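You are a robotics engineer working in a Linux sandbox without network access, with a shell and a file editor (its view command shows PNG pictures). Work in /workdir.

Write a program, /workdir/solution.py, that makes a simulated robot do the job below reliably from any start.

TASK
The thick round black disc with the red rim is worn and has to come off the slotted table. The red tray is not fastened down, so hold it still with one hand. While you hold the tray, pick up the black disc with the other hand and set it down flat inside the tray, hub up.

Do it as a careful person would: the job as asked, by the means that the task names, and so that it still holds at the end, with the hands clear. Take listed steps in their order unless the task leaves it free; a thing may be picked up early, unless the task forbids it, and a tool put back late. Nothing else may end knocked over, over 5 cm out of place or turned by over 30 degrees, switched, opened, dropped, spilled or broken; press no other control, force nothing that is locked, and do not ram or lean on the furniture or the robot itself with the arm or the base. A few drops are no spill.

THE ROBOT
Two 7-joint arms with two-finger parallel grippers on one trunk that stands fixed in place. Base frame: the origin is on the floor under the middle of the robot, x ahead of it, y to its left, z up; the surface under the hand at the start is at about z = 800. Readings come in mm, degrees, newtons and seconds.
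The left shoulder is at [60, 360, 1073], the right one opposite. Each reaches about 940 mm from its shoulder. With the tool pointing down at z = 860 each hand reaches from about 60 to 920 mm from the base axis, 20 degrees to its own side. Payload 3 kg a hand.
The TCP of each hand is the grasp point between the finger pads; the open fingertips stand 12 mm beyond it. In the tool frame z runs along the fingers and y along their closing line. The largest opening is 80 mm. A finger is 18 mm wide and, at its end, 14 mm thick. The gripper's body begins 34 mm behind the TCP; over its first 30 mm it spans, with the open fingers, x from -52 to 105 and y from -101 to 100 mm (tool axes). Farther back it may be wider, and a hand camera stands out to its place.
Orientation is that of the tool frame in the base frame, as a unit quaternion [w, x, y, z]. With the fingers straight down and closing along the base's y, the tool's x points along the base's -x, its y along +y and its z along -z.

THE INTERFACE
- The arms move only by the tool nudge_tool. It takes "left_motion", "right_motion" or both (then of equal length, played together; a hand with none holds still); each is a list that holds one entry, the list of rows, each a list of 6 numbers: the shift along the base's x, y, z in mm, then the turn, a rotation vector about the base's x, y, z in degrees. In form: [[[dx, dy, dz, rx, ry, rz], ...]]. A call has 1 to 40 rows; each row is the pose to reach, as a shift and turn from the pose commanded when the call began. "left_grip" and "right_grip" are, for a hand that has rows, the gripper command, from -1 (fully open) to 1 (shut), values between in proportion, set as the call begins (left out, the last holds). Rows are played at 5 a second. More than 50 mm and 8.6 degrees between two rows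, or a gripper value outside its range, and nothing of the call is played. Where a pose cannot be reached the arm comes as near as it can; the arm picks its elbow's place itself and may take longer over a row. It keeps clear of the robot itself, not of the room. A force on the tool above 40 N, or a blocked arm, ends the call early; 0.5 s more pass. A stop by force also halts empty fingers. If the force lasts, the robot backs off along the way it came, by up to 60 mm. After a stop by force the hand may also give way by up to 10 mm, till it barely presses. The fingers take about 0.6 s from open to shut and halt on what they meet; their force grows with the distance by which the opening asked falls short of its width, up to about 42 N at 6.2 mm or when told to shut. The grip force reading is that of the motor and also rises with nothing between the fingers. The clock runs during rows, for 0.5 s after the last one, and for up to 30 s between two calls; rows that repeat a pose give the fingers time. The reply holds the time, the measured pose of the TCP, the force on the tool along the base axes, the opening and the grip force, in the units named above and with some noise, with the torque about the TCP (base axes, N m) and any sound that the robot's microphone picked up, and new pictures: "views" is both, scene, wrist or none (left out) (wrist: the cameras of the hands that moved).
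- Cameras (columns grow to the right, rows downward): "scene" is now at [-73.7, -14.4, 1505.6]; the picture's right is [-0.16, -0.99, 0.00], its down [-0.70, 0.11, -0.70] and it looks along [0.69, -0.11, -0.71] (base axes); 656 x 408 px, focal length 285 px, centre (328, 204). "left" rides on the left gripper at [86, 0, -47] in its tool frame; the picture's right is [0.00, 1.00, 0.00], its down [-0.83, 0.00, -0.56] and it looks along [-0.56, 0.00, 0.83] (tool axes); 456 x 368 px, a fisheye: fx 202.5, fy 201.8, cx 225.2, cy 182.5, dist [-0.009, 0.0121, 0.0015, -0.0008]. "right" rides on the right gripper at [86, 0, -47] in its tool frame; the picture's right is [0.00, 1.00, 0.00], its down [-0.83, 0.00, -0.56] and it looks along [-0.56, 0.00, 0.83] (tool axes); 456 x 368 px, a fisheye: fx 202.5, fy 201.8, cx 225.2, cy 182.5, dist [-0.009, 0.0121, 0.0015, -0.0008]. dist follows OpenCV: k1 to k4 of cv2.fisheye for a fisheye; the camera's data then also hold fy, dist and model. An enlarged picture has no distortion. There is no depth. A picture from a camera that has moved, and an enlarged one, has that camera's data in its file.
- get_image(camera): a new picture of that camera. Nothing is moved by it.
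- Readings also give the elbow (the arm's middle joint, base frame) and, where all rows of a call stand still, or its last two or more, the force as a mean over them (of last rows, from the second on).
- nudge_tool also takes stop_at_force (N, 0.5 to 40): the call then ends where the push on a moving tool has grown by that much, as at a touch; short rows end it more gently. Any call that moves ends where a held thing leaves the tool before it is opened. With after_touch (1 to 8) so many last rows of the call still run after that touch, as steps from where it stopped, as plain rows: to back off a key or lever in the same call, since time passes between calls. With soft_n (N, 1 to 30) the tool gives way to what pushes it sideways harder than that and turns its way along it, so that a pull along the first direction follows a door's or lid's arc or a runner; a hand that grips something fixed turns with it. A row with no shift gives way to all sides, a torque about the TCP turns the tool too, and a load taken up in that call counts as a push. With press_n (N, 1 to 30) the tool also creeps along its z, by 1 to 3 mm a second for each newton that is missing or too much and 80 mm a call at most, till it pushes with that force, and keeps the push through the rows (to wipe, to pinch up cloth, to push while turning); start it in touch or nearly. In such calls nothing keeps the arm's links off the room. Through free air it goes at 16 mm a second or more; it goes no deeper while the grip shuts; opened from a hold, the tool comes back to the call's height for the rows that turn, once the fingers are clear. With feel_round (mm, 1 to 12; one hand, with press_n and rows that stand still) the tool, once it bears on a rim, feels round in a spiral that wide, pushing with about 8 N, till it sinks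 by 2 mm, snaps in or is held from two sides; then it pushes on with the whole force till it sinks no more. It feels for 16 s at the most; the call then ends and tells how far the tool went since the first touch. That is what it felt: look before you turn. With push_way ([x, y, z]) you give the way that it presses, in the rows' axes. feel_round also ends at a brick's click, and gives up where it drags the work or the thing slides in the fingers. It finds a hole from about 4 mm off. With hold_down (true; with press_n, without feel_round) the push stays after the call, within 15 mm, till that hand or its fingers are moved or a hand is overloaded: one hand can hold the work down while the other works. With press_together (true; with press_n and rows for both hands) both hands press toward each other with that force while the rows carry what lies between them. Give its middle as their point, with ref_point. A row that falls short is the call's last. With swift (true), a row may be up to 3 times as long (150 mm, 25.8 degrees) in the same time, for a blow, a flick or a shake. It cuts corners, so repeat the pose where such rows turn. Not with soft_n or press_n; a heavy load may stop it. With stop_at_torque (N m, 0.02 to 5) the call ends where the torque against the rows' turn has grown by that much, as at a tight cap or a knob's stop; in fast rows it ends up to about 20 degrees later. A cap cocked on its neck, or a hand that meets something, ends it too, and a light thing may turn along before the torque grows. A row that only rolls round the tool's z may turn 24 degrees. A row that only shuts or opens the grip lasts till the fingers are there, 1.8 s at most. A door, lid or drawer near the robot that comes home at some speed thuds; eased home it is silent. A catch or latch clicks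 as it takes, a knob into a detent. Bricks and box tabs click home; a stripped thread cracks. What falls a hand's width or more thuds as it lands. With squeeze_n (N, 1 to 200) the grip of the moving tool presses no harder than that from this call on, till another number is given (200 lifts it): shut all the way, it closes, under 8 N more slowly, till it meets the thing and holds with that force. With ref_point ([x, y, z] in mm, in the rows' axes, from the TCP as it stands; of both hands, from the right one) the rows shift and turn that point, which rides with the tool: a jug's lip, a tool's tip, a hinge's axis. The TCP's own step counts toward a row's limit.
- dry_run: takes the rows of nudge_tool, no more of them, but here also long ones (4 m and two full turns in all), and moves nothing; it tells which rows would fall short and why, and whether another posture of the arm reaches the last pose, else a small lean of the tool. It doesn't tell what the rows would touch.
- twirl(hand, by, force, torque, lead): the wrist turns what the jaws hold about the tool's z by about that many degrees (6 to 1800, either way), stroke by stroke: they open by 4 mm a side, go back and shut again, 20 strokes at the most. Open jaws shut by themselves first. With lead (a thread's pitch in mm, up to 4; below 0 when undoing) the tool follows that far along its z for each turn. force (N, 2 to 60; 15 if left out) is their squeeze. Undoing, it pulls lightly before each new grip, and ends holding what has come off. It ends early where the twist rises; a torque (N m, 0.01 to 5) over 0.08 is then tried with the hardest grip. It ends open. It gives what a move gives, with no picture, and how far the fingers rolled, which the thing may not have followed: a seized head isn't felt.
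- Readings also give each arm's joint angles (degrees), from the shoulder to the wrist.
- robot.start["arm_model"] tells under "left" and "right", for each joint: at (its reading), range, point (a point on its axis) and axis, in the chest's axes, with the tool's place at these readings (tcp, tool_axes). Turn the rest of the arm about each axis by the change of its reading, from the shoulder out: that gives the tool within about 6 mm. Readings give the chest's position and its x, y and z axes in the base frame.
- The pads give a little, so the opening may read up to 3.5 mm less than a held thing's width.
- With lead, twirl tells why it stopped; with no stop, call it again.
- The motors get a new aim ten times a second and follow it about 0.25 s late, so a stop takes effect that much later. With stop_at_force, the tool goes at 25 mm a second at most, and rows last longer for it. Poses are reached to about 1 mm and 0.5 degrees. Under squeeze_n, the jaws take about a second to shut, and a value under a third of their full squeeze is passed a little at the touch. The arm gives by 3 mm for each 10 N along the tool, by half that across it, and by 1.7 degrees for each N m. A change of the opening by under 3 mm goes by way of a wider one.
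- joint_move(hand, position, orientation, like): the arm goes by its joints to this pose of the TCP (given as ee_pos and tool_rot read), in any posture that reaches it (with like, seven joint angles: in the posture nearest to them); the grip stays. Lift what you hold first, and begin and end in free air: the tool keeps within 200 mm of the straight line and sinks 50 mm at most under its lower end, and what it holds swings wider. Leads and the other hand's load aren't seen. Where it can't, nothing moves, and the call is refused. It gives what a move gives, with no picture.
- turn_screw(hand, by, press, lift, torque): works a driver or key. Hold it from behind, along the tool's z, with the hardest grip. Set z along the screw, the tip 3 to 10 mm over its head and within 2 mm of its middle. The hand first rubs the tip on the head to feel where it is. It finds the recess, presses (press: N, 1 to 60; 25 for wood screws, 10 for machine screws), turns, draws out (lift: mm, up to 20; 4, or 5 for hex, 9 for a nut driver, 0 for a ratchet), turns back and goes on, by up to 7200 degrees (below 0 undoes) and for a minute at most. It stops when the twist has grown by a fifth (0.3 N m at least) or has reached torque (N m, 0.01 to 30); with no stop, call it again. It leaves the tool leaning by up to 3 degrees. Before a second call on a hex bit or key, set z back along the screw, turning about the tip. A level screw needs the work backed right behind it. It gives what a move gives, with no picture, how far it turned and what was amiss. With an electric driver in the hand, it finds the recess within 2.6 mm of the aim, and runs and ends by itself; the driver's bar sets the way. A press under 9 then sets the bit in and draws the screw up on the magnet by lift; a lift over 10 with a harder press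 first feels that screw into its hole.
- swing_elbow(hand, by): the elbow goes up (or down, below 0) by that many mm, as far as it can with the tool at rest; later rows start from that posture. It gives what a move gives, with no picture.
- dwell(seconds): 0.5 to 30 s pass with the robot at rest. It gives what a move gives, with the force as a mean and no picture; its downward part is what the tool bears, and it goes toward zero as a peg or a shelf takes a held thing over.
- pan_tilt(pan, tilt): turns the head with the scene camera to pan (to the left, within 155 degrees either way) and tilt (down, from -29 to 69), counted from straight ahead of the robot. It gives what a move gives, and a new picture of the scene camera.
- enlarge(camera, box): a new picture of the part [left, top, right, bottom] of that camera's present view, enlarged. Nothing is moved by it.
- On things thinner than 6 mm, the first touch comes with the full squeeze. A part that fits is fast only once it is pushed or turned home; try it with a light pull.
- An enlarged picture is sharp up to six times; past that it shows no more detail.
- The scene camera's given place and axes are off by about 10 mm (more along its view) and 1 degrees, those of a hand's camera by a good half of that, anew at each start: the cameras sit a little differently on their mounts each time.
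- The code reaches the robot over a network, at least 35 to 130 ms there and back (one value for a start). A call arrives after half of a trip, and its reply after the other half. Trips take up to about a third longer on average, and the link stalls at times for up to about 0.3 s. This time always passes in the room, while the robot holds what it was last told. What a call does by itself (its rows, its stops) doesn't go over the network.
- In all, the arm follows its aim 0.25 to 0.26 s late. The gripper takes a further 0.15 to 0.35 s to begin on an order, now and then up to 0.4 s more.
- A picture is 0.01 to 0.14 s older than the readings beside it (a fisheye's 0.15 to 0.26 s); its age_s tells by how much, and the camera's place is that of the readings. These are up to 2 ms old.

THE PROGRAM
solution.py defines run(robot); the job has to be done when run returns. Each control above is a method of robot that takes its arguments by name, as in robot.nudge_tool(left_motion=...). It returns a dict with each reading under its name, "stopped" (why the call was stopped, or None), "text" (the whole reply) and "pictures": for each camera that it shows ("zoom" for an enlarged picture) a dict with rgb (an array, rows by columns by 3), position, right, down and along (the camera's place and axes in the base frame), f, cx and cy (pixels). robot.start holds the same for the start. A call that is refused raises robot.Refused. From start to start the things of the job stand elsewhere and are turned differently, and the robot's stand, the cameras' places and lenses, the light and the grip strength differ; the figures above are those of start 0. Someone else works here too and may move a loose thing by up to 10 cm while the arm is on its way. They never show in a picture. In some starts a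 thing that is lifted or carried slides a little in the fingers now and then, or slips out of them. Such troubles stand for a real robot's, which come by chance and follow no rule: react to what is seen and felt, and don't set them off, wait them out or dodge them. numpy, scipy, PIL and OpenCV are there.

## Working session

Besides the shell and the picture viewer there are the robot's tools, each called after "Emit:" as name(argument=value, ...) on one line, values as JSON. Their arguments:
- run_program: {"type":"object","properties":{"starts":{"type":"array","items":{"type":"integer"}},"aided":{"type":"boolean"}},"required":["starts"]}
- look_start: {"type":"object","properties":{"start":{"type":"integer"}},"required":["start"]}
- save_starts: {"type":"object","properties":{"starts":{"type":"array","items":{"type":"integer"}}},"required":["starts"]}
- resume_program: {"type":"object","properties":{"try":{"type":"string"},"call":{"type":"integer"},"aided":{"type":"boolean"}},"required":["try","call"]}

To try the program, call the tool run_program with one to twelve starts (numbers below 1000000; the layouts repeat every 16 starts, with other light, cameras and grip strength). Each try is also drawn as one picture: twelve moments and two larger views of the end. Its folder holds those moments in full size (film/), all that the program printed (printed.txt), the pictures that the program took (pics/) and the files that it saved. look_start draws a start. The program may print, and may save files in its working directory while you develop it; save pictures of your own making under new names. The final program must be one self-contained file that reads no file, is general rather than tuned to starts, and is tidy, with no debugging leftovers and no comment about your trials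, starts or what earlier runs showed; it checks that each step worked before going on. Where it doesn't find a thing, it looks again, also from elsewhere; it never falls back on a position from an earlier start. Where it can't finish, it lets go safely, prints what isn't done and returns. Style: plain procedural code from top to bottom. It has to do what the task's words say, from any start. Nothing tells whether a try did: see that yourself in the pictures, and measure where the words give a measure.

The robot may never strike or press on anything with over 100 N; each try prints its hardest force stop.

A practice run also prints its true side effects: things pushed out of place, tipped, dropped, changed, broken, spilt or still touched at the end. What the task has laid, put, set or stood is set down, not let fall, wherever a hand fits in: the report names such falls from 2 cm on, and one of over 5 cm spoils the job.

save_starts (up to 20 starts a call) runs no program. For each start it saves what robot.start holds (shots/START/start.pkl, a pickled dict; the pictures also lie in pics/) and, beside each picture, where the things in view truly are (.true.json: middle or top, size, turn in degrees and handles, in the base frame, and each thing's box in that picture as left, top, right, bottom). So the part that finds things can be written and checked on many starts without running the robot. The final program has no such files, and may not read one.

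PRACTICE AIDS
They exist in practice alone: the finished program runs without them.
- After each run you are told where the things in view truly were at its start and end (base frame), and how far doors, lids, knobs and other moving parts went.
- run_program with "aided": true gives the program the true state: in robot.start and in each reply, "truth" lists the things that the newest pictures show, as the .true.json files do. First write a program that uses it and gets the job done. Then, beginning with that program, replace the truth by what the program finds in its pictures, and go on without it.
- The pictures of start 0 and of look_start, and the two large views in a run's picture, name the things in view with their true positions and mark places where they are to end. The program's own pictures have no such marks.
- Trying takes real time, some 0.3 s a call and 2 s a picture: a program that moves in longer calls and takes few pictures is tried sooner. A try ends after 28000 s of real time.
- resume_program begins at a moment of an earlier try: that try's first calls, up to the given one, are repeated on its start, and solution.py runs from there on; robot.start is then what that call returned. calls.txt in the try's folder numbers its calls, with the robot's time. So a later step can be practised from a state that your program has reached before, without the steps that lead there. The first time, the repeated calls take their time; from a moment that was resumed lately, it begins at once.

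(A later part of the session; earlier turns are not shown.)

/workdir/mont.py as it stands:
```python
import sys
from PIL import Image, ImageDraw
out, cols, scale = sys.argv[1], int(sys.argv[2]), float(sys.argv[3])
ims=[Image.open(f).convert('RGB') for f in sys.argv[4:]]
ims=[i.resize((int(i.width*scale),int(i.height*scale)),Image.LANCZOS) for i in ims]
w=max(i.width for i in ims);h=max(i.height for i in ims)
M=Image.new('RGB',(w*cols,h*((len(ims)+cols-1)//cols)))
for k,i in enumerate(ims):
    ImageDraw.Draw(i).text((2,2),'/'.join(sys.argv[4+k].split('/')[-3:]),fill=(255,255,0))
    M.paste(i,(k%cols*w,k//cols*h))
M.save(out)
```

Emit:
run_program(starts=[1003,1004,1005,1006,1007,1008,1009,1010,1011,1012,1013,1014])

```text
start 1003: the program ran to its end; ended at 161 s after 67 calls; force stops 0; side effects: none; picture: runs/019_start1003/film.png
truly, at the start (base frame, mm): red tray middle [614.0, 16.0, 717.0], turned 137.0 degrees; round black disc middle [543.0, -407.0, 821.0], turned 139.0 degrees; red tray top [614.0, 16.0, 684.0], turned 137.0 degrees; worn sanding disc middle [543.0, -407.0, 800.0], turned -176.0 degrees; blue clamp jaw middle [679.0, -113.0, 867.0], slid to 0.0 (shut 0.0, open 5.0)
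truly, at the end (base frame, mm): red tray middle [614.0, 17.0, 717.0], turned 137.0 degrees; round black disc middle [572.0, -16.0, 705.0], turned -146.0 degrees; red tray top [614.0, 17.0, 684.0], turned 137.0 degrees; blue clamp jaw middle [679.0, -113.0, 867.0], slid to 0.0 (shut 0.0, open 5.0); grey stacking crate middle [614.0, 16.0, 570.0], turned 137.0 degrees
truly, parts that move: blue clamp jaw slides from 0 (shut) to 5 (open) mm: 0 at the start, 0 to 0 on the way, 0 at the end
The disc slipped out of the fingers.
The disc slipped out of the fingers.
The disc slipped out of the fingers.
Done: the disc lies in the tray, hub up.

start 1004: the program ran to its end; ended at 76 s after 27 calls; force stops 0; side effects: none; picture: runs/019_start1004/film.png
truly, at the start (base frame, mm): red tray middle [614.0, 16.0, 717.0], turned 137.0 degrees; round black disc middle [781.0, -339.0, 821.0], turned -62.0 degrees; red tray top [614.0, 16.0, 684.0], turned 137.0 degrees; blue clamp jaw middle [679.0, -113.0, 867.0], slid to 0.0 (shut 0.0, open 5.0)
truly, at the end (base frame, mm): red tray middle [614.0, 17.0, 717.0], turned 137.0 degrees; round black disc middle [570.0, -12.0, 705.0], turned -35.0 degrees; red tray top [614.0, 17.0, 684.0], turned 137.0 degrees; blue clamp jaw middle [679.0, -113.0, 867.0], slid to 0.0 (shut 0.0, open 5.0); worn sanding disc middle [570.0, -12.0, 685.0], turned 10.0 degrees; grey stacking crate middle [614.0, 16.0, 570.0], turned 137.0 degrees
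truly, parts that move: blue clamp jaw slides from 0 (shut) to 5 (open) mm: 0 at the start, 0 to 0 on the way, 0 at the end
Done: the disc lies in the tray, hub up.

start 1005: the program ran to its end; ended at 78 s after 27 calls; force stops 0; side effects: none; picture: runs/019_start1005/film.png
truly, at the start (base frame, mm): red tray middle [684.0, 16.0, 717.0], turned 137.0 degrees; round black disc middle [691.0, -408.0, 821.0], turned 13.0 degrees; red tray top [684.0, 16.0, 684.0], turned 137.0 degrees; blue clamp jaw middle [750.0, -113.0, 867.0], slid to 0.0 (shut 0.0, open 5.0); worn sanding disc middle [691.0, -408.0, 800.0], turned 58.0 degrees
truly, at the end (base frame, mm): red tray middle [683.0, 15.0, 717.0], turned 137.0 degrees; round black disc middle [639.0, -12.0, 705.0], turned 36.0 degrees; red tray top [683.0, 15.0, 684.0], turned 137.0 degrees; blue clamp jaw middle [750.0, -113.0, 867.0], slid to 0.0 (shut 0.0, open 5.0); grey stacking crate middle [685.0, 16.0, 570.0], turned 137.0 degrees
truly, parts that move: blue clamp jaw slides from 0 (shut) to 5 (open) mm: 0 at the start, 0 to 0 on the way, 0 at the end
Done: the disc lies in the tray, hub up.

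start 1006: the program ran to its end; ended at 83 s after 28 calls; force stops 0; side effects: none; picture: runs/019_start1006/film.png
truly, at the start (base frame, mm): red tray middle [614.0, 16.0, 717.0], turned 137.0 degrees; round black disc middle [770.0, -525.0, 821.0], turned 6.0 degrees; red tray top [614.0, 16.0, 684.0], turned 137.0 degrees; blue clamp jaw middle [679.0, -113.0, 867.0], slid to 0.0 (shut 0.0, open 5.0); worn sanding disc middle [770.0, -525.0, 800.0], turned 51.0 degrees
truly, at the end (base frame, mm): red tray middle [614.0, 17.0, 717.0], turned 137.0 degrees; round black disc middle [572.0, -14.0, 705.0], turned 28.0 degrees; red tray top [614.0, 17.0, 684.0], turned 137.0 degrees; blue clamp jaw middle [679.0, -113.0, 867.0], slid to 0.0 (shut 0.0, open 5.0); grey stacking crate middle [614.0, 16.0, 570.0], turned 137.0 degrees
truly, parts that move: blue clamp jaw slides from 0 (shut) to 5 (open) mm: 0 at the start, 0 to 0 on the way, 0 at the end
Done: the disc lies in the tray, hub up.

start 1007: the program ran to its end; ended at 81 s after 29 calls; force stops 0; side effects: none; picture: runs/019_start1007/film.png
truly, at the start (base frame, mm): red tray middle [614.0, 16.0, 717.0], turned 137.0 degrees; round black disc middle [936.0, -361.0, 821.0], turned 20.0 degrees; red tray top [614.0, 16.0, 684.0], turned 137.0 degrees; blue clamp jaw middle [679.0, -113.0, 867.0], slid to 0.0 (shut 0.0, open 5.0)
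truly, at the end (base frame, mm): red tray middle [613.0, 15.0, 717.0], turned 137.0 degrees; round black disc middle [569.0, -14.0, 705.0], turned 15.0 degrees; red tray top [613.0, 15.0, 684.0], turned 137.0 degrees; blue clamp jaw middle [679.0, -113.0, 867.0], slid to 0.0 (shut 0.0, open 5.0); grey stacking crate middle [614.0, 16.0, 570.0], turned 137.0 degrees
truly, parts that move: blue clamp jaw slides from 0 (shut) to 5 (open) mm: 0 at the start, 0 to 0 on the way, 0 at the end; magazine lid turns from 0 (shut) to 97 (open) degrees: -0 at the start, -0 to -0 on the way, -0 at the end
Done: the disc lies in the tray, hub up.

start 1008: the program ran to its end; ended at 177 s after 70 calls; force stops 0; side effects: none; picture: runs/019_start1008/film.png
truly, at the start (base frame, mm): red tray middle [649.0, -19.0, 717.0], turned 137.0 degrees; round black disc middle [640.0, -503.0, 821.0], turned -140.0 degrees; red tray top [649.0, -19.0, 684.0], turned 137.0 degrees; worn sanding disc middle [640.0, -503.0, 800.0], turned -95.0 degrees; blue clamp jaw middle [715.0, -149.0, 867.0], slid to 0.0 (shut 0.0, open 5.0)
truly, at the end (base frame, mm): red tray middle [650.0, -18.0, 717.0], turned 137.0 degrees; round black disc middle [608.0, -48.0, 705.0], turned -9.0 degrees; red tray top [650.0, -18.0, 684.0], turned 137.0 degrees; blue clamp jaw middle [715.0, -149.0, 867.0], slid to 0.0 (shut 0.0, open 5.0); grey stacking crate middle [650.0, -19.0, 570.0], turned 137.0 degrees
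truly, parts that move: blue clamp jaw slides from 0 (shut) to 5 (open) mm: 0 at the start, 0 to 0 on the way, 0 at the end
The disc slipped out of the fingers.
The disc slipped out of the fingers.
The disc slipped out of the fingers.
Done: the disc lies in the tray, hub up.

start 1009: the program ran to its end; ended at 77 s after 27 calls; force stops 0; side effects: none; picture: runs/019_start1009/film.png
truly, at the start (base frame, mm): red tray middle [578.0, 52.0, 717.0], turned 137.0 degrees; round black disc middle [698.0, -278.0, 821.0], turned 18.0 degrees; red tray top [578.0, 52.0, 684.0], turned 137.0 degrees; blue clamp jaw middle [644.0, -78.0, 867.0], slid to 0.0 (shut 0.0, open 5.0)
truly, at the end (base frame, mm): red tray middle [580.0, 54.0, 717.0], turned 137.0 degrees; round black disc middle [535.0, 21.0, 705.0], turned 63.0 degrees; red tray top [580.0, 54.0, 684.0], turned 137.0 degrees; blue clamp jaw middle [644.0, -78.0, 867.0], slid to 0.0 (shut 0.0, open 5.0); grey stacking crate middle [580.0, 52.0, 570.0], turned 137.0 degrees
truly, parts that move: blue clamp jaw slides from 0 (shut) to 5 (open) mm: 0 at the start, 0 to 0 on the way, 0 at the end
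Done: the disc lies in the tray, hub up.

start 1010: the program ran to its end; ended at 78 s after 27 calls; force stops 0; side effects: none; picture: runs/019_start1010/film.png
truly, at the start (base frame, mm): red tray middle [649.0, 52.0, 717.0], turned 137.0 degrees; round black disc middle [751.0, -409.0, 821.0], turned 24.0 degrees; red tray top [649.0, 52.0, 684.0], turned 137.0 degrees; worn sanding disc middle [751.0, -409.0, 800.0], turned 69.0 degrees; blue clamp jaw middle [715.0, -78.0, 867.0], slid to 0.0 (shut 0.0, open 5.0)
truly, at the end (base frame, mm): red tray middle [649.0, 52.0, 717.0], turned 137.0 degrees; round black disc middle [607.0, 23.0, 705.0], turned 47.0 degrees; red tray top [649.0, 52.0, 684.0], turned 137.0 degrees; blue clamp jaw middle [715.0, -78.0, 867.0], slid to 0.0 (shut 0.0, open 5.0); grey stacking crate middle [650.0, 51.0, 570.0], turned 137.0 degrees
truly, parts that move: blue clamp jaw slides from 0 (shut) to 5 (open) mm: 0 at the start, 0 to 0 on the way, 0 at the end
Done: the disc lies in the tray, hub up.

start 1011: the program ran to its end; ended at 80 s after 27 calls; force stops 0; side effects: none; picture: runs/019_start1011/film.png
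truly, at the start (base frame, mm): red tray middle [614.0, 16.0, 717.0], turned 137.0 degrees; round black disc middle [820.0, -262.0, 821.0], turned -30.0 degrees; red tray top [614.0, 16.0, 684.0], turned 137.0 degrees; blue clamp jaw middle [679.0, -113.0, 867.0], slid to 0.0 (shut 0.0, open 5.0)
truly, at the end (base frame, mm): red tray middle [614.0, 16.0, 717.0], turned 137.0 degrees; round black disc middle [568.0, -14.0, 705.0], turned -8.0 degrees; red tray top [614.0, 16.0, 684.0], turned 137.0 degrees; blue clamp jaw middle [679.0, -113.0, 867.0], slid to 0.0 (shut 0.0, open 5.0); worn sanding disc middle [568.0, -14.0, 685.0], turned 37.0 degrees; grey stacking crate middle [614.0, 16.0, 570.0], turned 137.0 degrees
truly, parts that move: blue clamp jaw slides from 0 (shut) to 5 (open) mm: 0 at the start, 0 to 0 on the way, 0 at the end; magazine lid turns from 0 (shut) to 97 (open) degrees: -0 at the start, -0 to -0 on the way, -0 at the end
Done: the disc lies in the tray, hub up.

start 1012: the program ran to its end; ended at 148 s after 59 calls; force stops 0; side effects: none; picture: runs/019_start1012/film.png
truly, at the start (base frame, mm): red tray middle [614.0, 87.0, 717.0], turned 137.0 degrees; round black disc middle [723.0, -257.0, 821.0], turned -29.0 degrees; red tray top [614.0, 87.0, 684.0], turned 137.0 degrees; worn sanding disc middle [723.0, -257.0, 800.0], turned 16.0 degrees; blue clamp jaw middle [679.0, -43.0, 867.0], slid to 0.0 (shut 0.0, open 5.0)
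truly, at the end (base frame, mm): red tray middle [616.0, 90.0, 717.0], turned 137.0 degrees; round black disc middle [572.0, 59.0, 705.0], turned 14.0 degrees; red tray top [616.0, 90.0, 684.0], turned 137.0 degrees; blue clamp jaw middle [679.0, -43.0, 867.0], slid to 0.0 (shut 0.0, open 5.0); grey stacking crate middle [615.0, 88.0, 570.0], turned 137.0 degrees
truly, parts that move: blue clamp jaw slides from 0 (shut) to 5 (open) mm: 0 at the start, 0 to 0 on the way, 0 at the end
The disc slipped out of the fingers.
The disc slipped out of the fingers.
Done: the disc lies in the tray, hub up.

start 1013: the program ran to its end; ended at 130 s after 49 calls; force stops 0; side effects: none; picture: runs/019_start1013/film.png
truly, at the start (base frame, mm): red tray middle [578.0, 52.0, 717.0], turned 137.0 degrees; round black disc middle [821.0, -545.0, 821.0], turned -1.0 degrees; red tray top [578.0, 52.0, 684.0], turned 137.0 degrees; blue clamp jaw middle [644.0, -78.0, 867.0], slid to 0.0 (shut 0.0, open 5.0)
truly, at the end (base frame, mm): red tray middle [579.0, 52.0, 717.0], turned 137.0 degrees; round black disc middle [541.0, 19.0, 705.0], turned 35.0 degrees; red tray top [579.0, 52.0, 684.0], turned 137.0 degrees; blue clamp jaw middle [644.0, -78.0, 867.0], slid to 0.0 (shut 0.0, open 5.0); grey stacking crate middle [579.0, 51.0, 570.0], turned 137.0 degrees
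truly, parts that move: blue clamp jaw slides from 0 (shut) to 5 (open) mm: 0 at the start, 0 to 0 on the way, 0 at the end; magazine lid turns from 0 (shut) to 97 (open) degrees: -0 at the start, -0 to -0 on the way, -0 at the end
The disc slipped out of the fingers.
The disc slipped out of the fingers.
Done: the disc lies in the tray, hub up.

start 1014: the program ran to its end; ended at 77 s after 27 calls; force stops 0; side effects: none; picture: runs/019_start1014/film.png
truly, at the start (base frame, mm): red tray middle [578.0, 52.0, 717.0], turned 137.0 degrees; round black disc middle [805.0, -324.0, 821.0], turned -115.0 degrees; red tray top [578.0, 52.0, 684.0], turned 137.0 degrees; blue clamp jaw middle [644.0, -78.0, 867.0], slid to 0.0 (shut 0.0, open 5.0)
truly, at the end (base frame, mm): red tray middle [578.0, 52.0, 717.0], turned 137.0 degrees; round black disc middle [538.0, 21.0, 705.0], turned -98.0 degrees; red tray top [578.0, 52.0, 684.0], turned 137.0 degrees; blue clamp jaw middle [644.0, -78.0, 867.0], slid to 0.0 (shut 0.0, open 5.0); grey stacking crate middle [579.0, 51.0, 570.0], turned 137.0 degrees
truly, parts that move: blue clamp jaw slides from 0 (shut) to 5 (open) mm: 0 at the start, 0 to 0 on the way, 0 at the end; magazine lid turns from 0 (shut) to 97 (open) degrees: -0 at the start, -0 to -0 on the way, -0 at the end
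Done: the disc lies in the tray, hub up.
```

```bash
cd /workdir && for s in 1003 1008 1012; do awk '{printf "%s:%.1f ", $1, $2-p; p=$2}' runs/019_start$s/calls.txt; echo; echo; python mont.py /tmp/m$s.png 7 0.46 $(ls runs/019_start$s/pics/*_right.png | tail -n +2); done
```

```text
1:2.4 2:5.8 3:3.7 4:2.8 5:1.9 6:3.6 7:3.8 8:1.2 9:2.1 10:4.9 11:1.4 12:4.7 13:1.5 14:3.2 15:1.2 16:2.2 17:2.8 18:2.4 19:1.4 20:1.1 21:1.5 22:4.7 23:1.5 24:3.1 25:1.3 26:2.1 27:2.4 28:2.0 29:2.4 30:1.4 31:1.2 32:2.2 33:4.7 34:1.4 35:3.3 36:1.2 37:2.1 38:2.4 39:2.0 40:2.6 41:1.4 42:1.2 43:3.6 44:2.0 45:1.7 46:2.6 47:1.9 48:1.3 49:1.2 50:3.5 51:1.8 52:2.0 53:1.7 54:3.1 55:1.2 56:2.2 57:1.4 58:2.4 59:2.3 60:4.2 61:2.2 62:2.9 63:1.2 64:4.5 65:2.4 66:3.2 67:2.1 

1:2.4 2:5.9 3:3.7 4:2.8 5:2.0 6:3.6 7:2.4 8:1.3 9:2.3 10:5.0 11:1.4 12:4.6 13:1.5 14:3.5 15:1.2 16:2.4 17:2.5 18:2.7 19:2.6 20:1.4 21:1.2 22:4.3 23:4.6 24:1.6 25:3.2 26:1.2 27:2.5 28:2.0 29:2.5 30:1.4 31:1.2 32:1.4 33:4.5 34:1.6 35:3.2 36:1.4 37:2.4 38:2.4 39:1.6 40:3.6 41:2.4 42:2.2 43:1.3 44:1.4 45:4.5 46:1.6 47:3.3 48:1.3 49:2.4 50:2.2 51:2.4 52:1.4 53:1.2 54:1.8 55:4.5 56:1.5 57:3.4 58:1.3 59:2.2 60:2.4 61:4.2 62:2.5 63:3.8 64:2.2 65:3.0 66:1.3 67:4.5 68:2.6 69:3.2 70:2.2 

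1:2.4 2:5.9 3:3.6 4:2.7 5:2.0 6:3.5 7:2.5 8:1.2 9:2.3 10:4.9 11:1.5 12:4.6 13:1.7 14:3.2 15:1.3 16:2.2 17:2.4 18:1.6 19:3.6 20:2.2 21:2.2 22:1.2 23:1.4 24:4.6 25:1.6 26:3.4 27:1.2 28:2.4 29:2.0 30:2.4 31:1.4 32:1.2 33:1.3 34:4.6 35:1.6 36:3.2 37:1.2 38:2.3 39:2.5 40:2.3 41:1.5 42:1.2 43:1.5 44:4.6 45:1.5 46:3.5 47:1.3 48:2.2 49:2.4 50:2.8 51:2.4 52:3.8 53:2.4 54:3.0 55:1.2 56:4.8 57:2.6 58:3.2 59:2.2 
```

View /tmp/m1003.png

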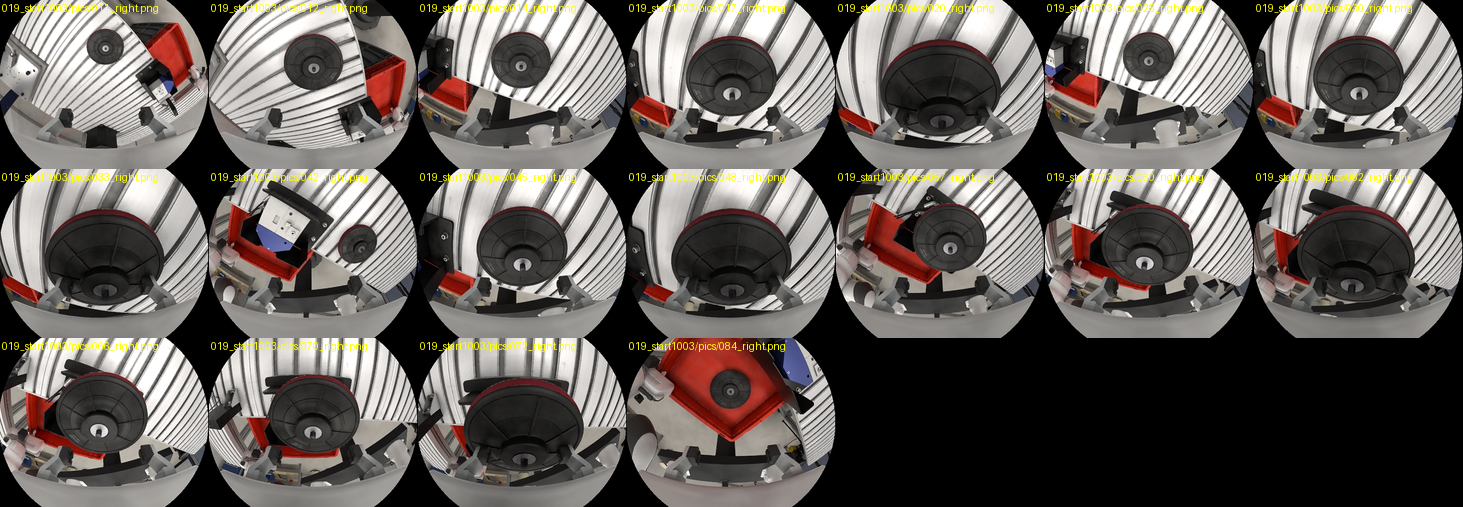

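View /tmp/m1008.png

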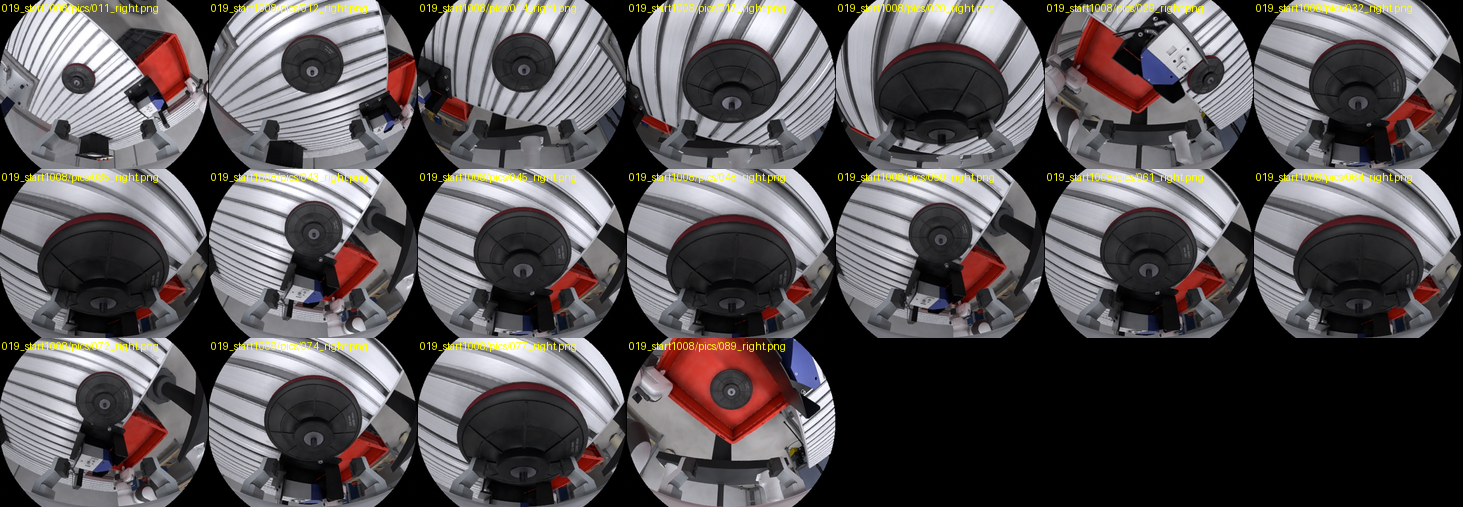

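View /tmp/m1012.png

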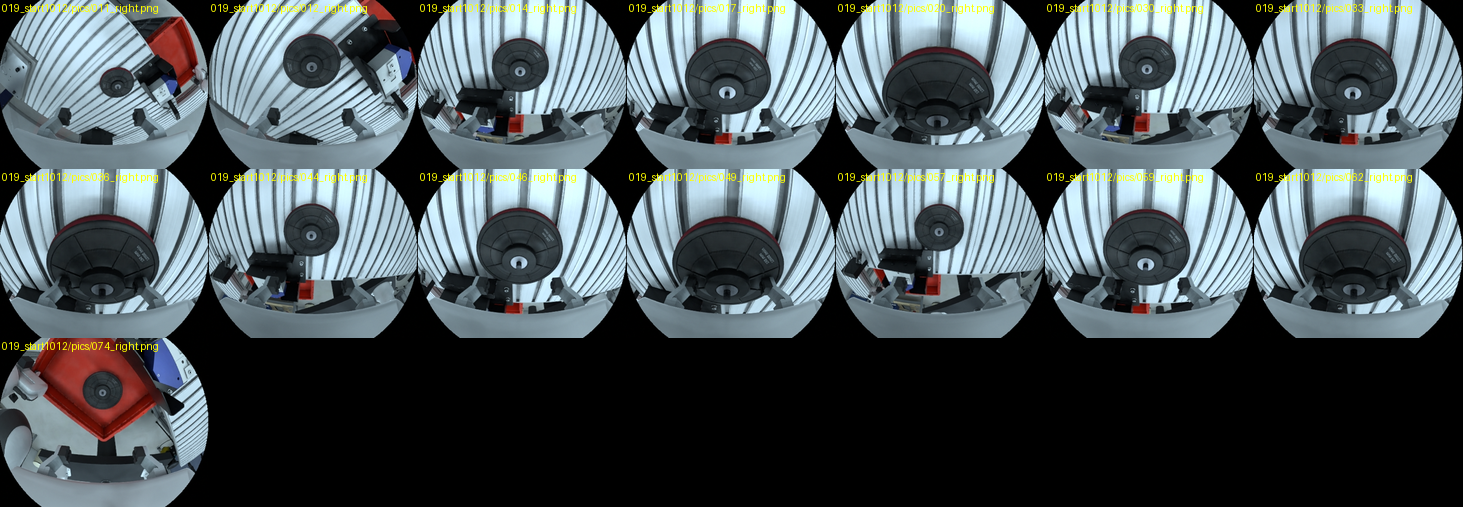

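Emit:
run_program(starts=[20007,20008,20009,20010,20011,20012,20013,20014,20015,20016,20017,20018])

```text
start 20007: the program ran to its end; ended at 102 s after 37 calls; force stops 0; side effects: none; picture: runs/020_start20007/film.png
truly, at the start (base frame, mm): red tray middle [614.0, 16.0, 717.0], turned 137.0 degrees; round black disc middle [806.0, -447.0, 821.0], turned -32.0 degrees; red tray top [614.0, 16.0, 684.0], turned 137.0 degrees; blue clamp jaw middle [679.0, -113.0, 867.0], slid to 0.0 (shut 0.0, open 5.0); worn sanding disc middle [806.0, -447.0, 800.0], turned 13.0 degrees
truly, at the end (base frame, mm): red tray middle [615.0, 19.0, 717.0], turned 137.0 degrees; round black disc middle [574.0, -11.0, 705.0], turned -10.0 degrees; red tray top [615.0, 19.0, 684.0], turned 137.0 degrees; blue clamp jaw middle [679.0, -113.0, 867.0], slid to 0.0 (shut 0.0, open 5.0); worn sanding disc middle [574.0, -11.0, 685.0], turned 35.0 degrees; grey stacking crate middle [615.0, 17.0, 570.0], turned 137.0 degrees
truly, parts that move: blue clamp jaw slides from 0 (shut) to 5 (open) mm: 0 at the start, 0 to 0 on the way, 0 at the end; magazine lid turns from 0 (shut) to 97 (open) degrees: -0 at the start, -0 to -0 on the way, -0 at the end
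The disc slipped out of the fingers.
Done: the disc lies in the tray, hub up.

start 20008: the program ran to its end; ended at 81 s after 27 calls; force stops 0; side effects: none; picture: runs/020_start20008/film.png
truly, at the start (base frame, mm): red tray middle [578.0, 52.0, 717.0], turned 137.0 degrees; round black disc middle [728.0, -257.0, 821.0], turned -165.0 degrees; red tray top [578.0, 52.0, 684.0], turned 137.0 degrees; blue clamp jaw middle [644.0, -78.0, 867.0], slid to 0.0 (shut 0.0, open 5.0)
truly, at the end (base frame, mm): red tray middle [579.0, 53.0, 717.0], turned 137.0 degrees; round black disc middle [533.0, 22.0, 705.0], turned -120.0 degrees; red tray top [579.0, 53.0, 684.0], turned 137.0 degrees; blue clamp jaw middle [644.0, -78.0, 867.0], slid to 0.0 (shut 0.0, open 5.0); grey stacking crate middle [579.0, 51.0, 570.0], turned 137.0 degrees
truly, parts that move: blue clamp jaw slides from 0 (shut) to 5 (open) mm: 0 at the start, 0 to 0 on the way, 0 at the end
Done: the disc lies in the tray, hub up.

start 20009: the program ran to its end; ended at 99 s after 37 calls; force stops 0; side effects: none; picture: runs/020_start20009/film.png
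truly, at the start (base frame, mm): red tray middle [614.0, 87.0, 717.0], turned 137.0 degrees; round black disc middle [802.0, -290.0, 821.0], turned 156.0 degrees; red tray top [614.0, 87.0, 684.0], turned 137.0 degrees; blue clamp jaw middle [679.0, -43.0, 867.0], slid to 0.0 (shut 0.0, open 5.0); worn sanding disc middle [802.0, -290.0, 800.0], turned -159.0 degrees
truly, at the end (base frame, mm): red tray middle [614.0, 87.0, 717.0], turned 137.0 degrees; round black disc middle [574.0, 56.0, 705.0], turned 174.0 degrees; red tray top [614.0, 87.0, 684.0], turned 137.0 degrees; blue clamp jaw middle [679.0, -43.0, 867.0], slid to 0.0 (shut 0.0, open 5.0); grey stacking crate middle [614.0, 87.0, 570.0], turned 137.0 degrees
truly, parts that move: blue clamp jaw slides from 0 (shut) to 5 (open) mm: 0 at the start, 0 to 0 on the way, 0 at the end; magazine lid turns from 0 (shut) to 97 (open) degrees: -0 at the start, -0 to -0 on the way, -0 at the end
The disc slipped out of the fingers.
Done: the disc lies in the tray, hub up.

start 20010: the program ran to its end; ended at 78 s after 27 calls; force stops 0; side effects: none; picture: runs/020_start20010/film.png
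truly, at the start (base frame, mm): red tray middle [614.0, 16.0, 717.0], turned 137.0 degrees; round black disc middle [701.0, -492.0, 821.0], turned -129.0 degrees; red tray top [614.0, 16.0, 684.0], turned 137.0 degrees; worn sanding disc middle [701.0, -492.0, 800.0], turned -84.0 degrees; blue clamp jaw middle [679.0, -113.0, 867.0], slid to 0.0 (shut 0.0, open 5.0)
truly, at the end (base frame, mm): red tray middle [614.0, 17.0, 717.0], turned 137.0 degrees; round black disc middle [572.0, -15.0, 705.0], turned -101.0 degrees; red tray top [614.0, 17.0, 684.0], turned 137.0 degrees; blue clamp jaw middle [679.0, -113.0, 867.0], slid to 0.0 (shut 0.0, open 5.0); grey stacking crate middle [614.0, 16.0, 570.0], turned 137.0 degrees
truly, parts that move: blue clamp jaw slides from 0 (shut) to 5 (open) mm: 0 at the start, 0 to 0 on the way, 0 at the end
Done: the disc lies in the tray, hub up.

start 20011: the program ran to its end; ended at 76 s after 27 calls; force stops 0; side effects: none; picture: runs/020_start20011/film.png
truly, at the start (base frame, mm): red tray middle [614.0, 16.0, 717.0], turned 137.0 degrees; round black disc middle [543.0, -407.0, 821.0], turned 139.0 degrees; red tray top [614.0, 16.0, 684.0], turned 137.0 degrees; worn sanding disc middle [543.0, -407.0, 800.0], turned -176.0 degrees; blue clamp jaw middle [679.0, -113.0, 867.0], slid to 0.0 (shut 0.0, open 5.0)
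truly, at the end (base frame, mm): red tray middle [615.0, 18.0, 717.0], turned 137.0 degrees; round black disc middle [573.0, -13.0, 705.0], turned 162.0 degrees; red tray top [615.0, 18.0, 684.0], turned 137.0 degrees; blue clamp jaw middle [679.0, -113.0, 867.0], slid to 0.0 (shut 0.0, open 5.0); grey stacking crate middle [614.0, 16.0, 570.0], turned 137.0 degrees
truly, parts that move: blue clamp jaw slides from 0 (shut) to 5 (open) mm: 0 at the start, 0 to 0 on the way, 0 at the end
Done: the disc lies in the tray, hub up.

start 20012: the program ran to its end; ended at 79 s after 27 calls; force stops 0; side effects: none; picture: runs/020_start20012/film.png
truly, at the start (base frame, mm): red tray middle [614.0, 16.0, 717.0], turned 137.0 degrees; round black disc middle [781.0, -339.0, 821.0], turned -62.0 degrees; red tray top [614.0, 16.0, 684.0], turned 137.0 degrees; blue clamp jaw middle [679.0, -113.0, 867.0], slid to 0.0 (shut 0.0, open 5.0); worn sanding disc middle [781.0, -339.0, 800.0], turned -17.0 degrees
truly, at the end (base frame, mm): red tray middle [615.0, 19.0, 717.0], turned 137.0 degrees; round black disc middle [573.0, -13.0, 705.0], turned -39.0 degrees; red tray top [615.0, 19.0, 684.0], turned 137.0 degrees; blue clamp jaw middle [679.0, -113.0, 867.0], slid to 0.0 (shut 0.0, open 5.0); grey stacking crate middle [615.0, 17.0, 570.0], turned 137.0 degrees
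truly, parts that move: blue clamp jaw slides from 0 (shut) to 5 (open) mm: 0 at the start, 0 to 0 on the way, 0 at the end
Done: the disc lies in the tray, hub up.

start 20013: the program ran to its end; ended at 136 s after 48 calls; force stops 0; side effects: none; picture: runs/020_start20013/film.png
truly, at the start (base frame, mm): red tray middle [684.0, 16.0, 717.0], turned 137.0 degrees; round black disc middle [691.0, -408.0, 821.0], turned 13.0 degrees; red tray top [684.0, 16.0, 684.0], turned 137.0 degrees; blue clamp jaw middle [750.0, -113.0, 867.0], slid to 0.0 (shut 0.0, open 5.0); worn sanding disc middle [691.0, -408.0, 800.0], turned 58.0 degrees
truly, at the end (base frame, mm): red tray middle [686.0, 16.0, 717.0], turned 138.0 degrees; round black disc middle [650.0, -15.0, 705.0], turned 37.0 degrees; red tray top [686.0, 16.0, 684.0], turned 138.0 degrees; blue clamp jaw middle [750.0, -113.0, 867.0], slid to 0.0 (shut 0.0, open 5.0)
truly, parts that move: blue clamp jaw slides from 0 (shut) to 5 (open) mm: 0 at the start, 0 to 0 on the way, 0 at the end
The disc slipped out of the fingers.
The disc slipped out of the fingers.
Done: the disc lies in the tray, hub up.

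start 20014: the program ran to its end; ended at 131 s after 45 calls; force stops 0; side effects: none; picture: runs/020_start20014/film.png
truly, at the start (base frame, mm): red tray middle [614.0, 16.0, 717.0], turned 137.0 degrees; round black disc middle [770.0, -525.0, 821.0], turned 6.0 degrees; red tray top [614.0, 16.0, 684.0], turned 137.0 degrees; blue clamp jaw middle [679.0, -113.0, 867.0], slid to 0.0 (shut 0.0, open 5.0)
truly, at the end (base frame, mm): red tray middle [615.0, 19.0, 717.0], turned 137.0 degrees; round black disc middle [571.0, -16.0, 705.0], turned 38.0 degrees; red tray top [615.0, 19.0, 684.0], turned 137.0 degrees; blue clamp jaw middle [679.0, -113.0, 867.0], slid to 0.0 (shut 0.0, open 5.0); grey stacking crate middle [615.0, 17.0, 570.0], turned 137.0 degrees
truly, parts that move: blue clamp jaw slides from 0 (shut) to 5 (open) mm: 0 at the start, 0 to 0 on the way, 0 at the end
The disc slipped out of the fingers.
Done: the disc lies in the tray, hub up.

start 20015: the program ran to its end; ended at 105 s after 40 calls; force stops 0; side effects: none; picture: runs/020_start20015/film.png
truly, at the start (base frame, mm): red tray middle [614.0, 16.0, 717.0], turned 137.0 degrees; round black disc middle [936.0, -361.0, 821.0], turned 20.0 degrees; red tray top [614.0, 16.0, 684.0], turned 137.0 degrees; blue clamp jaw middle [679.0, -113.0, 867.0], slid to 0.0 (shut 0.0, open 5.0)
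truly, at the end (base frame, mm): red tray middle [615.0, 18.0, 717.0], turned 137.0 degrees; round black disc middle [572.0, -12.0, 705.0], turned 18.0 degrees; red tray top [615.0, 18.0, 684.0], turned 137.0 degrees; blue clamp jaw middle [679.0, -113.0, 867.0], slid to 0.0 (shut 0.0, open 5.0); worn sanding disc middle [572.0, -12.0, 685.0], turned 63.0 degrees; grey stacking crate middle [614.0, 16.0, 570.0], turned 137.0 degrees
truly, parts that move: blue clamp jaw slides from 0 (shut) to 5 (open) mm: 0 at the start, 0 to 0 on the way, 0 at the end; magazine lid turns from 0 (shut) to 97 (open) degrees: -0 at the start, -0 to -0 on the way, -0 at the end
The disc slipped out of the fingers.
Done: the disc lies in the tray, hub up.

start 20016: the program ran to its end; ended at 78 s after 27 calls; force stops 0; side effects: none; picture: runs/020_start20016/film.png
truly, at the start (base frame, mm): red tray middle [649.0, -19.0, 717.0], turned 137.0 degrees; round black disc middle [640.0, -503.0, 821.0], turned -140.0 degrees; red tray top [649.0, -19.0, 684.0], turned 137.0 degrees; worn sanding disc middle [640.0, -503.0, 800.0], turned -95.0 degrees; blue clamp jaw middle [715.0, -149.0, 867.0], slid to 0.0 (shut 0.0, open 5.0)
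truly, at the end (base frame, mm): red tray middle [651.0, -17.0, 717.0], turned 137.0 degrees; round black disc middle [610.0, -48.0, 705.0], turned -118.0 degrees; red tray top [651.0, -17.0, 684.0], turned 137.0 degrees; blue clamp jaw middle [715.0, -149.0, 867.0], slid to 0.0 (shut 0.0, open 5.0); grey stacking crate middle [650.0, -19.0, 570.0], turned 137.0 degrees
truly, parts that move: blue clamp jaw slides from 0 (shut) to 5 (open) mm: 0 at the start, 0 to 0 on the way, 0 at the end
Done: the disc lies in the tray, hub up.

start 20017: the program ran to its end; ended at 105 s after 39 calls; force stops 0; side effects: none; picture: runs/020_start20017/film.png
truly, at the start (base frame, mm): red tray middle [578.0, 52.0, 717.0], turned 137.0 degrees; round black disc middle [698.0, -278.0, 821.0], turned 18.0 degrees; red tray top [578.0, 52.0, 684.0], turned 137.0 degrees; blue clamp jaw middle [644.0, -78.0, 867.0], slid to 0.0 (shut 0.0, open 5.0); worn sanding disc middle [698.0, -278.0, 800.0], turned 63.0 degrees
truly, at the end (base frame, mm): red tray middle [578.0, 51.0, 717.0], turned 137.0 degrees; round black disc middle [536.0, 20.0, 705.0], turned 59.0 degrees; red tray top [578.0, 51.0, 684.0], turned 137.0 degrees; blue clamp jaw middle [644.0, -78.0, 867.0], slid to 0.0 (shut 0.0, open 5.0); grey stacking crate middle [579.0, 51.0, 570.0], turned 137.0 degrees
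truly, parts that move: blue clamp jaw slides from 0 (shut) to 5 (open) mm: 0 at the start, 0 to 0 on the way, 0 at the end
Done: the disc lies in the tray, hub up.

start 20018: the program ran to its end; ended at 78 s after 27 calls; force stops 0; side effects: none; picture: runs/020_start20018/film.png
truly, at the start (base frame, mm): red tray middle [649.0, 52.0, 717.0], turned 137.0 degrees; round black disc middle [751.0, -409.0, 821.0], turned 24.0 degrees; red tray top [649.0, 52.0, 684.0], turned 137.0 degrees; blue clamp jaw middle [715.0, -78.0, 867.0], slid to 0.0 (shut 0.0, open 5.0); worn sanding disc middle [751.0, -409.0, 800.0], turned 69.0 degrees
truly, at the end (base frame, mm): red tray middle [650.0, 53.0, 717.0], turned 137.0 degrees; round black disc middle [608.0, 22.0, 705.0], turned 47.0 degrees; red tray top [650.0, 53.0, 684.0], turned 137.0 degrees; blue clamp jaw middle [715.0, -78.0, 867.0], slid to 0.0 (shut 0.0, open 5.0); grey stacking crate middle [650.0, 51.0, 570.0], turned 137.0 degrees
truly, parts that move: blue clamp jaw slides from 0 (shut) to 5 (open) mm: 0 at the start, 0 to 0 on the way, 0 at the end
Done: the disc lies in the tray, hub up.
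```

```bash
cd /workdir && for s in 20014 20017 20013; do awk '{printf "%s:%.1f ", $1, $2-p; p=$2}' runs/020_start$s/calls.txt; echo; echo; done; python mont.py /tmp/a.png 7 0.46 $(ls runs/020_start20014/pics/*_right.png | tail -n +2) $(ls runs/020_start20017/pics/*_right.png | tail -n +2); python mont.py /tmp/b.png 8 0.42 $(for d in runs/019_* runs/020_*; do ls $d/pics/*_left.png | tail -1; done)
```

```text
1:2.4 2:6.0 3:3.7 4:2.7 5:2.0 6:3.5 7:2.7 8:1.2 9:4.8 10:2.4 11:5.0 12:1.4 13:4.5 14:1.5 15:3.4 16:1.2 17:2.1 18:2.4 19:3.5 20:2.5 21:2.3 22:2.8 23:1.2 24:1.9 25:9.2 26:1.5 27:3.4 28:1.9 29:3.1 30:1.2 31:4.5 32:9.2 33:1.5 34:3.1 35:1.2 36:2.2 37:1.3 38:1.9 39:2.2 40:3.1 41:1.2 42:4.1 43:2.7 44:3.2 45:2.2 

1:2.4 2:6.1 3:3.7 4:2.7 5:2.0 6:3.6 7:3.8 8:1.2 9:2.6 10:5.0 11:1.4 12:4.6 13:1.6 14:3.2 15:1.3 16:2.4 17:2.4 18:1.6 19:3.4 20:2.2 21:2.0 22:1.2 23:1.4 24:4.4 25:1.7 26:3.2 27:1.4 28:2.4 29:2.4 30:2.6 31:2.4 32:3.5 33:2.3 34:3.0 35:1.2 36:4.4 37:2.6 38:3.3 39:2.2 

1:2.4 2:5.9 3:3.5 4:3.1 5:2.0 6:3.6 7:4.4 8:1.3 9:2.8 10:5.0 11:1.6 12:4.6 13:1.6 14:3.4 15:1.2 16:2.5 17:2.4 18:3.2 19:2.5 20:1.3 21:2.6 22:2.9 23:1.2 24:2.1 25:9.4 26:1.5 27:3.3 28:1.3 29:2.2 30:2.2 31:2.6 32:3.0 33:1.2 34:2.1 35:9.4 36:1.5 37:3.2 38:1.3 39:2.4 40:1.5 41:2.1 42:2.0 43:3.2 44:1.3 45:4.5 46:2.6 47:3.3 48:2.2 
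```

View /tmp/a.png

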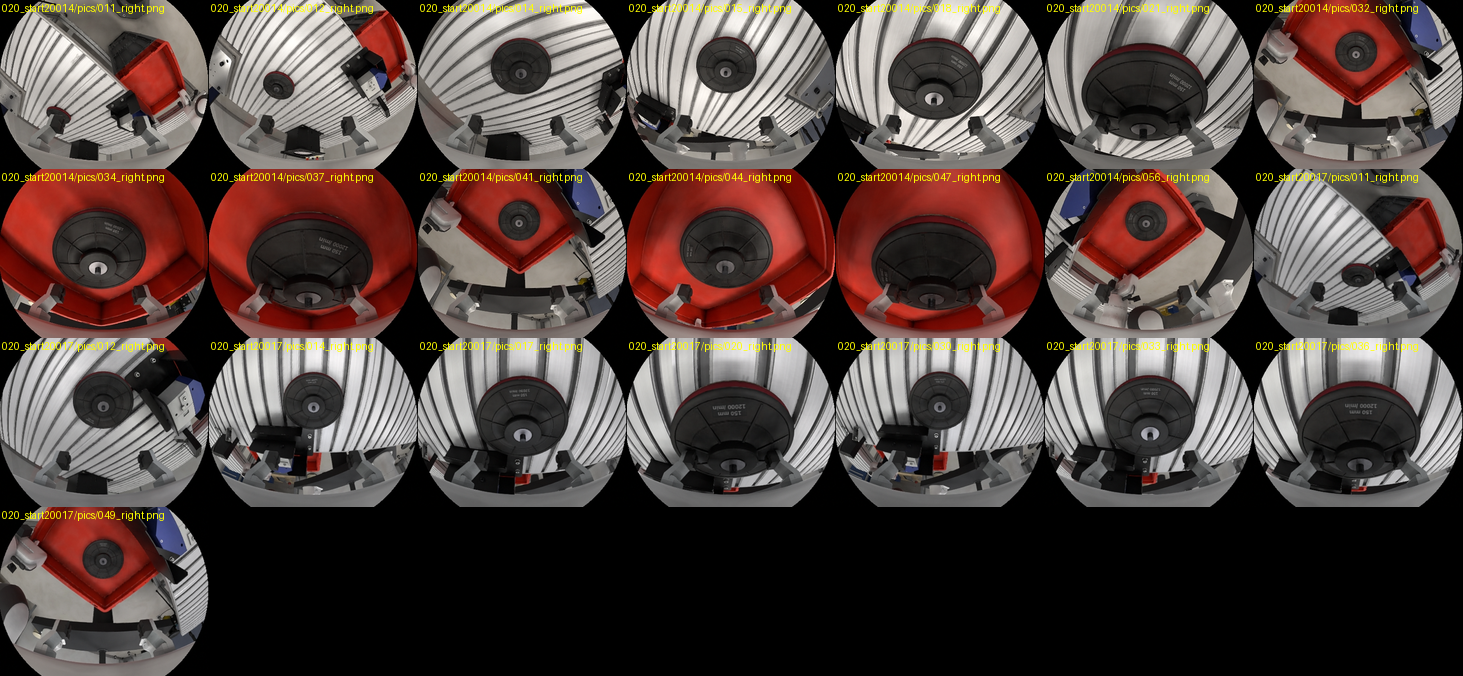

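View /tmp/b.png

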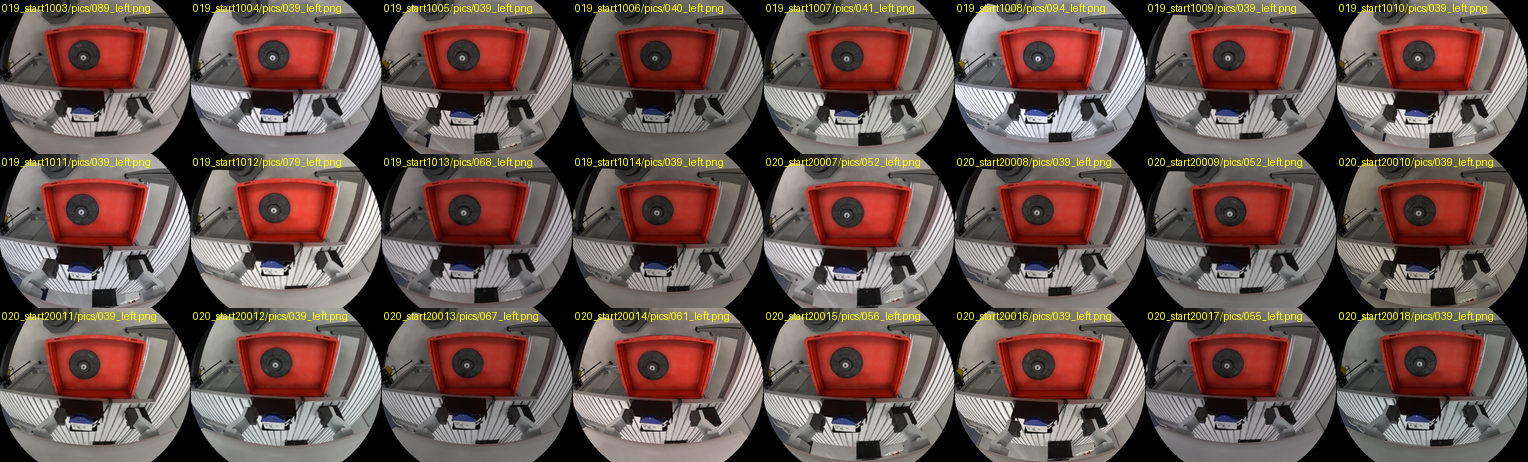

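```bash
cd /workdir && md5sum solution.py runs/019_start1003/solution.py runs/020_start20018/solution.py; grep -nE "open\(|truth|pickle|json|import " solution.py; cat runs/019_*/printed.txt runs/020_*/printed.txt | sort | uniq -c; grep -l slipped runs/019_*/printed.txt runs/020_*/printed.txt | wc -l
```

```text
c80156fa609d1432126b574c4ba17a52  solution.py
c80156fa609d1432126b574c4ba17a52  runs/019_start1003/solution.py
c80156fa609d1432126b574c4ba17a52  runs/020_start20018/solution.py
8:import cv2
9:import numpy as np
10:from scipy.optimize import least_squares
11:from scipy.spatial.transform import Rotation
     24 Done: the disc lies in the tray, hub up.
     16 The disc slipped out of the fingers.
9
```

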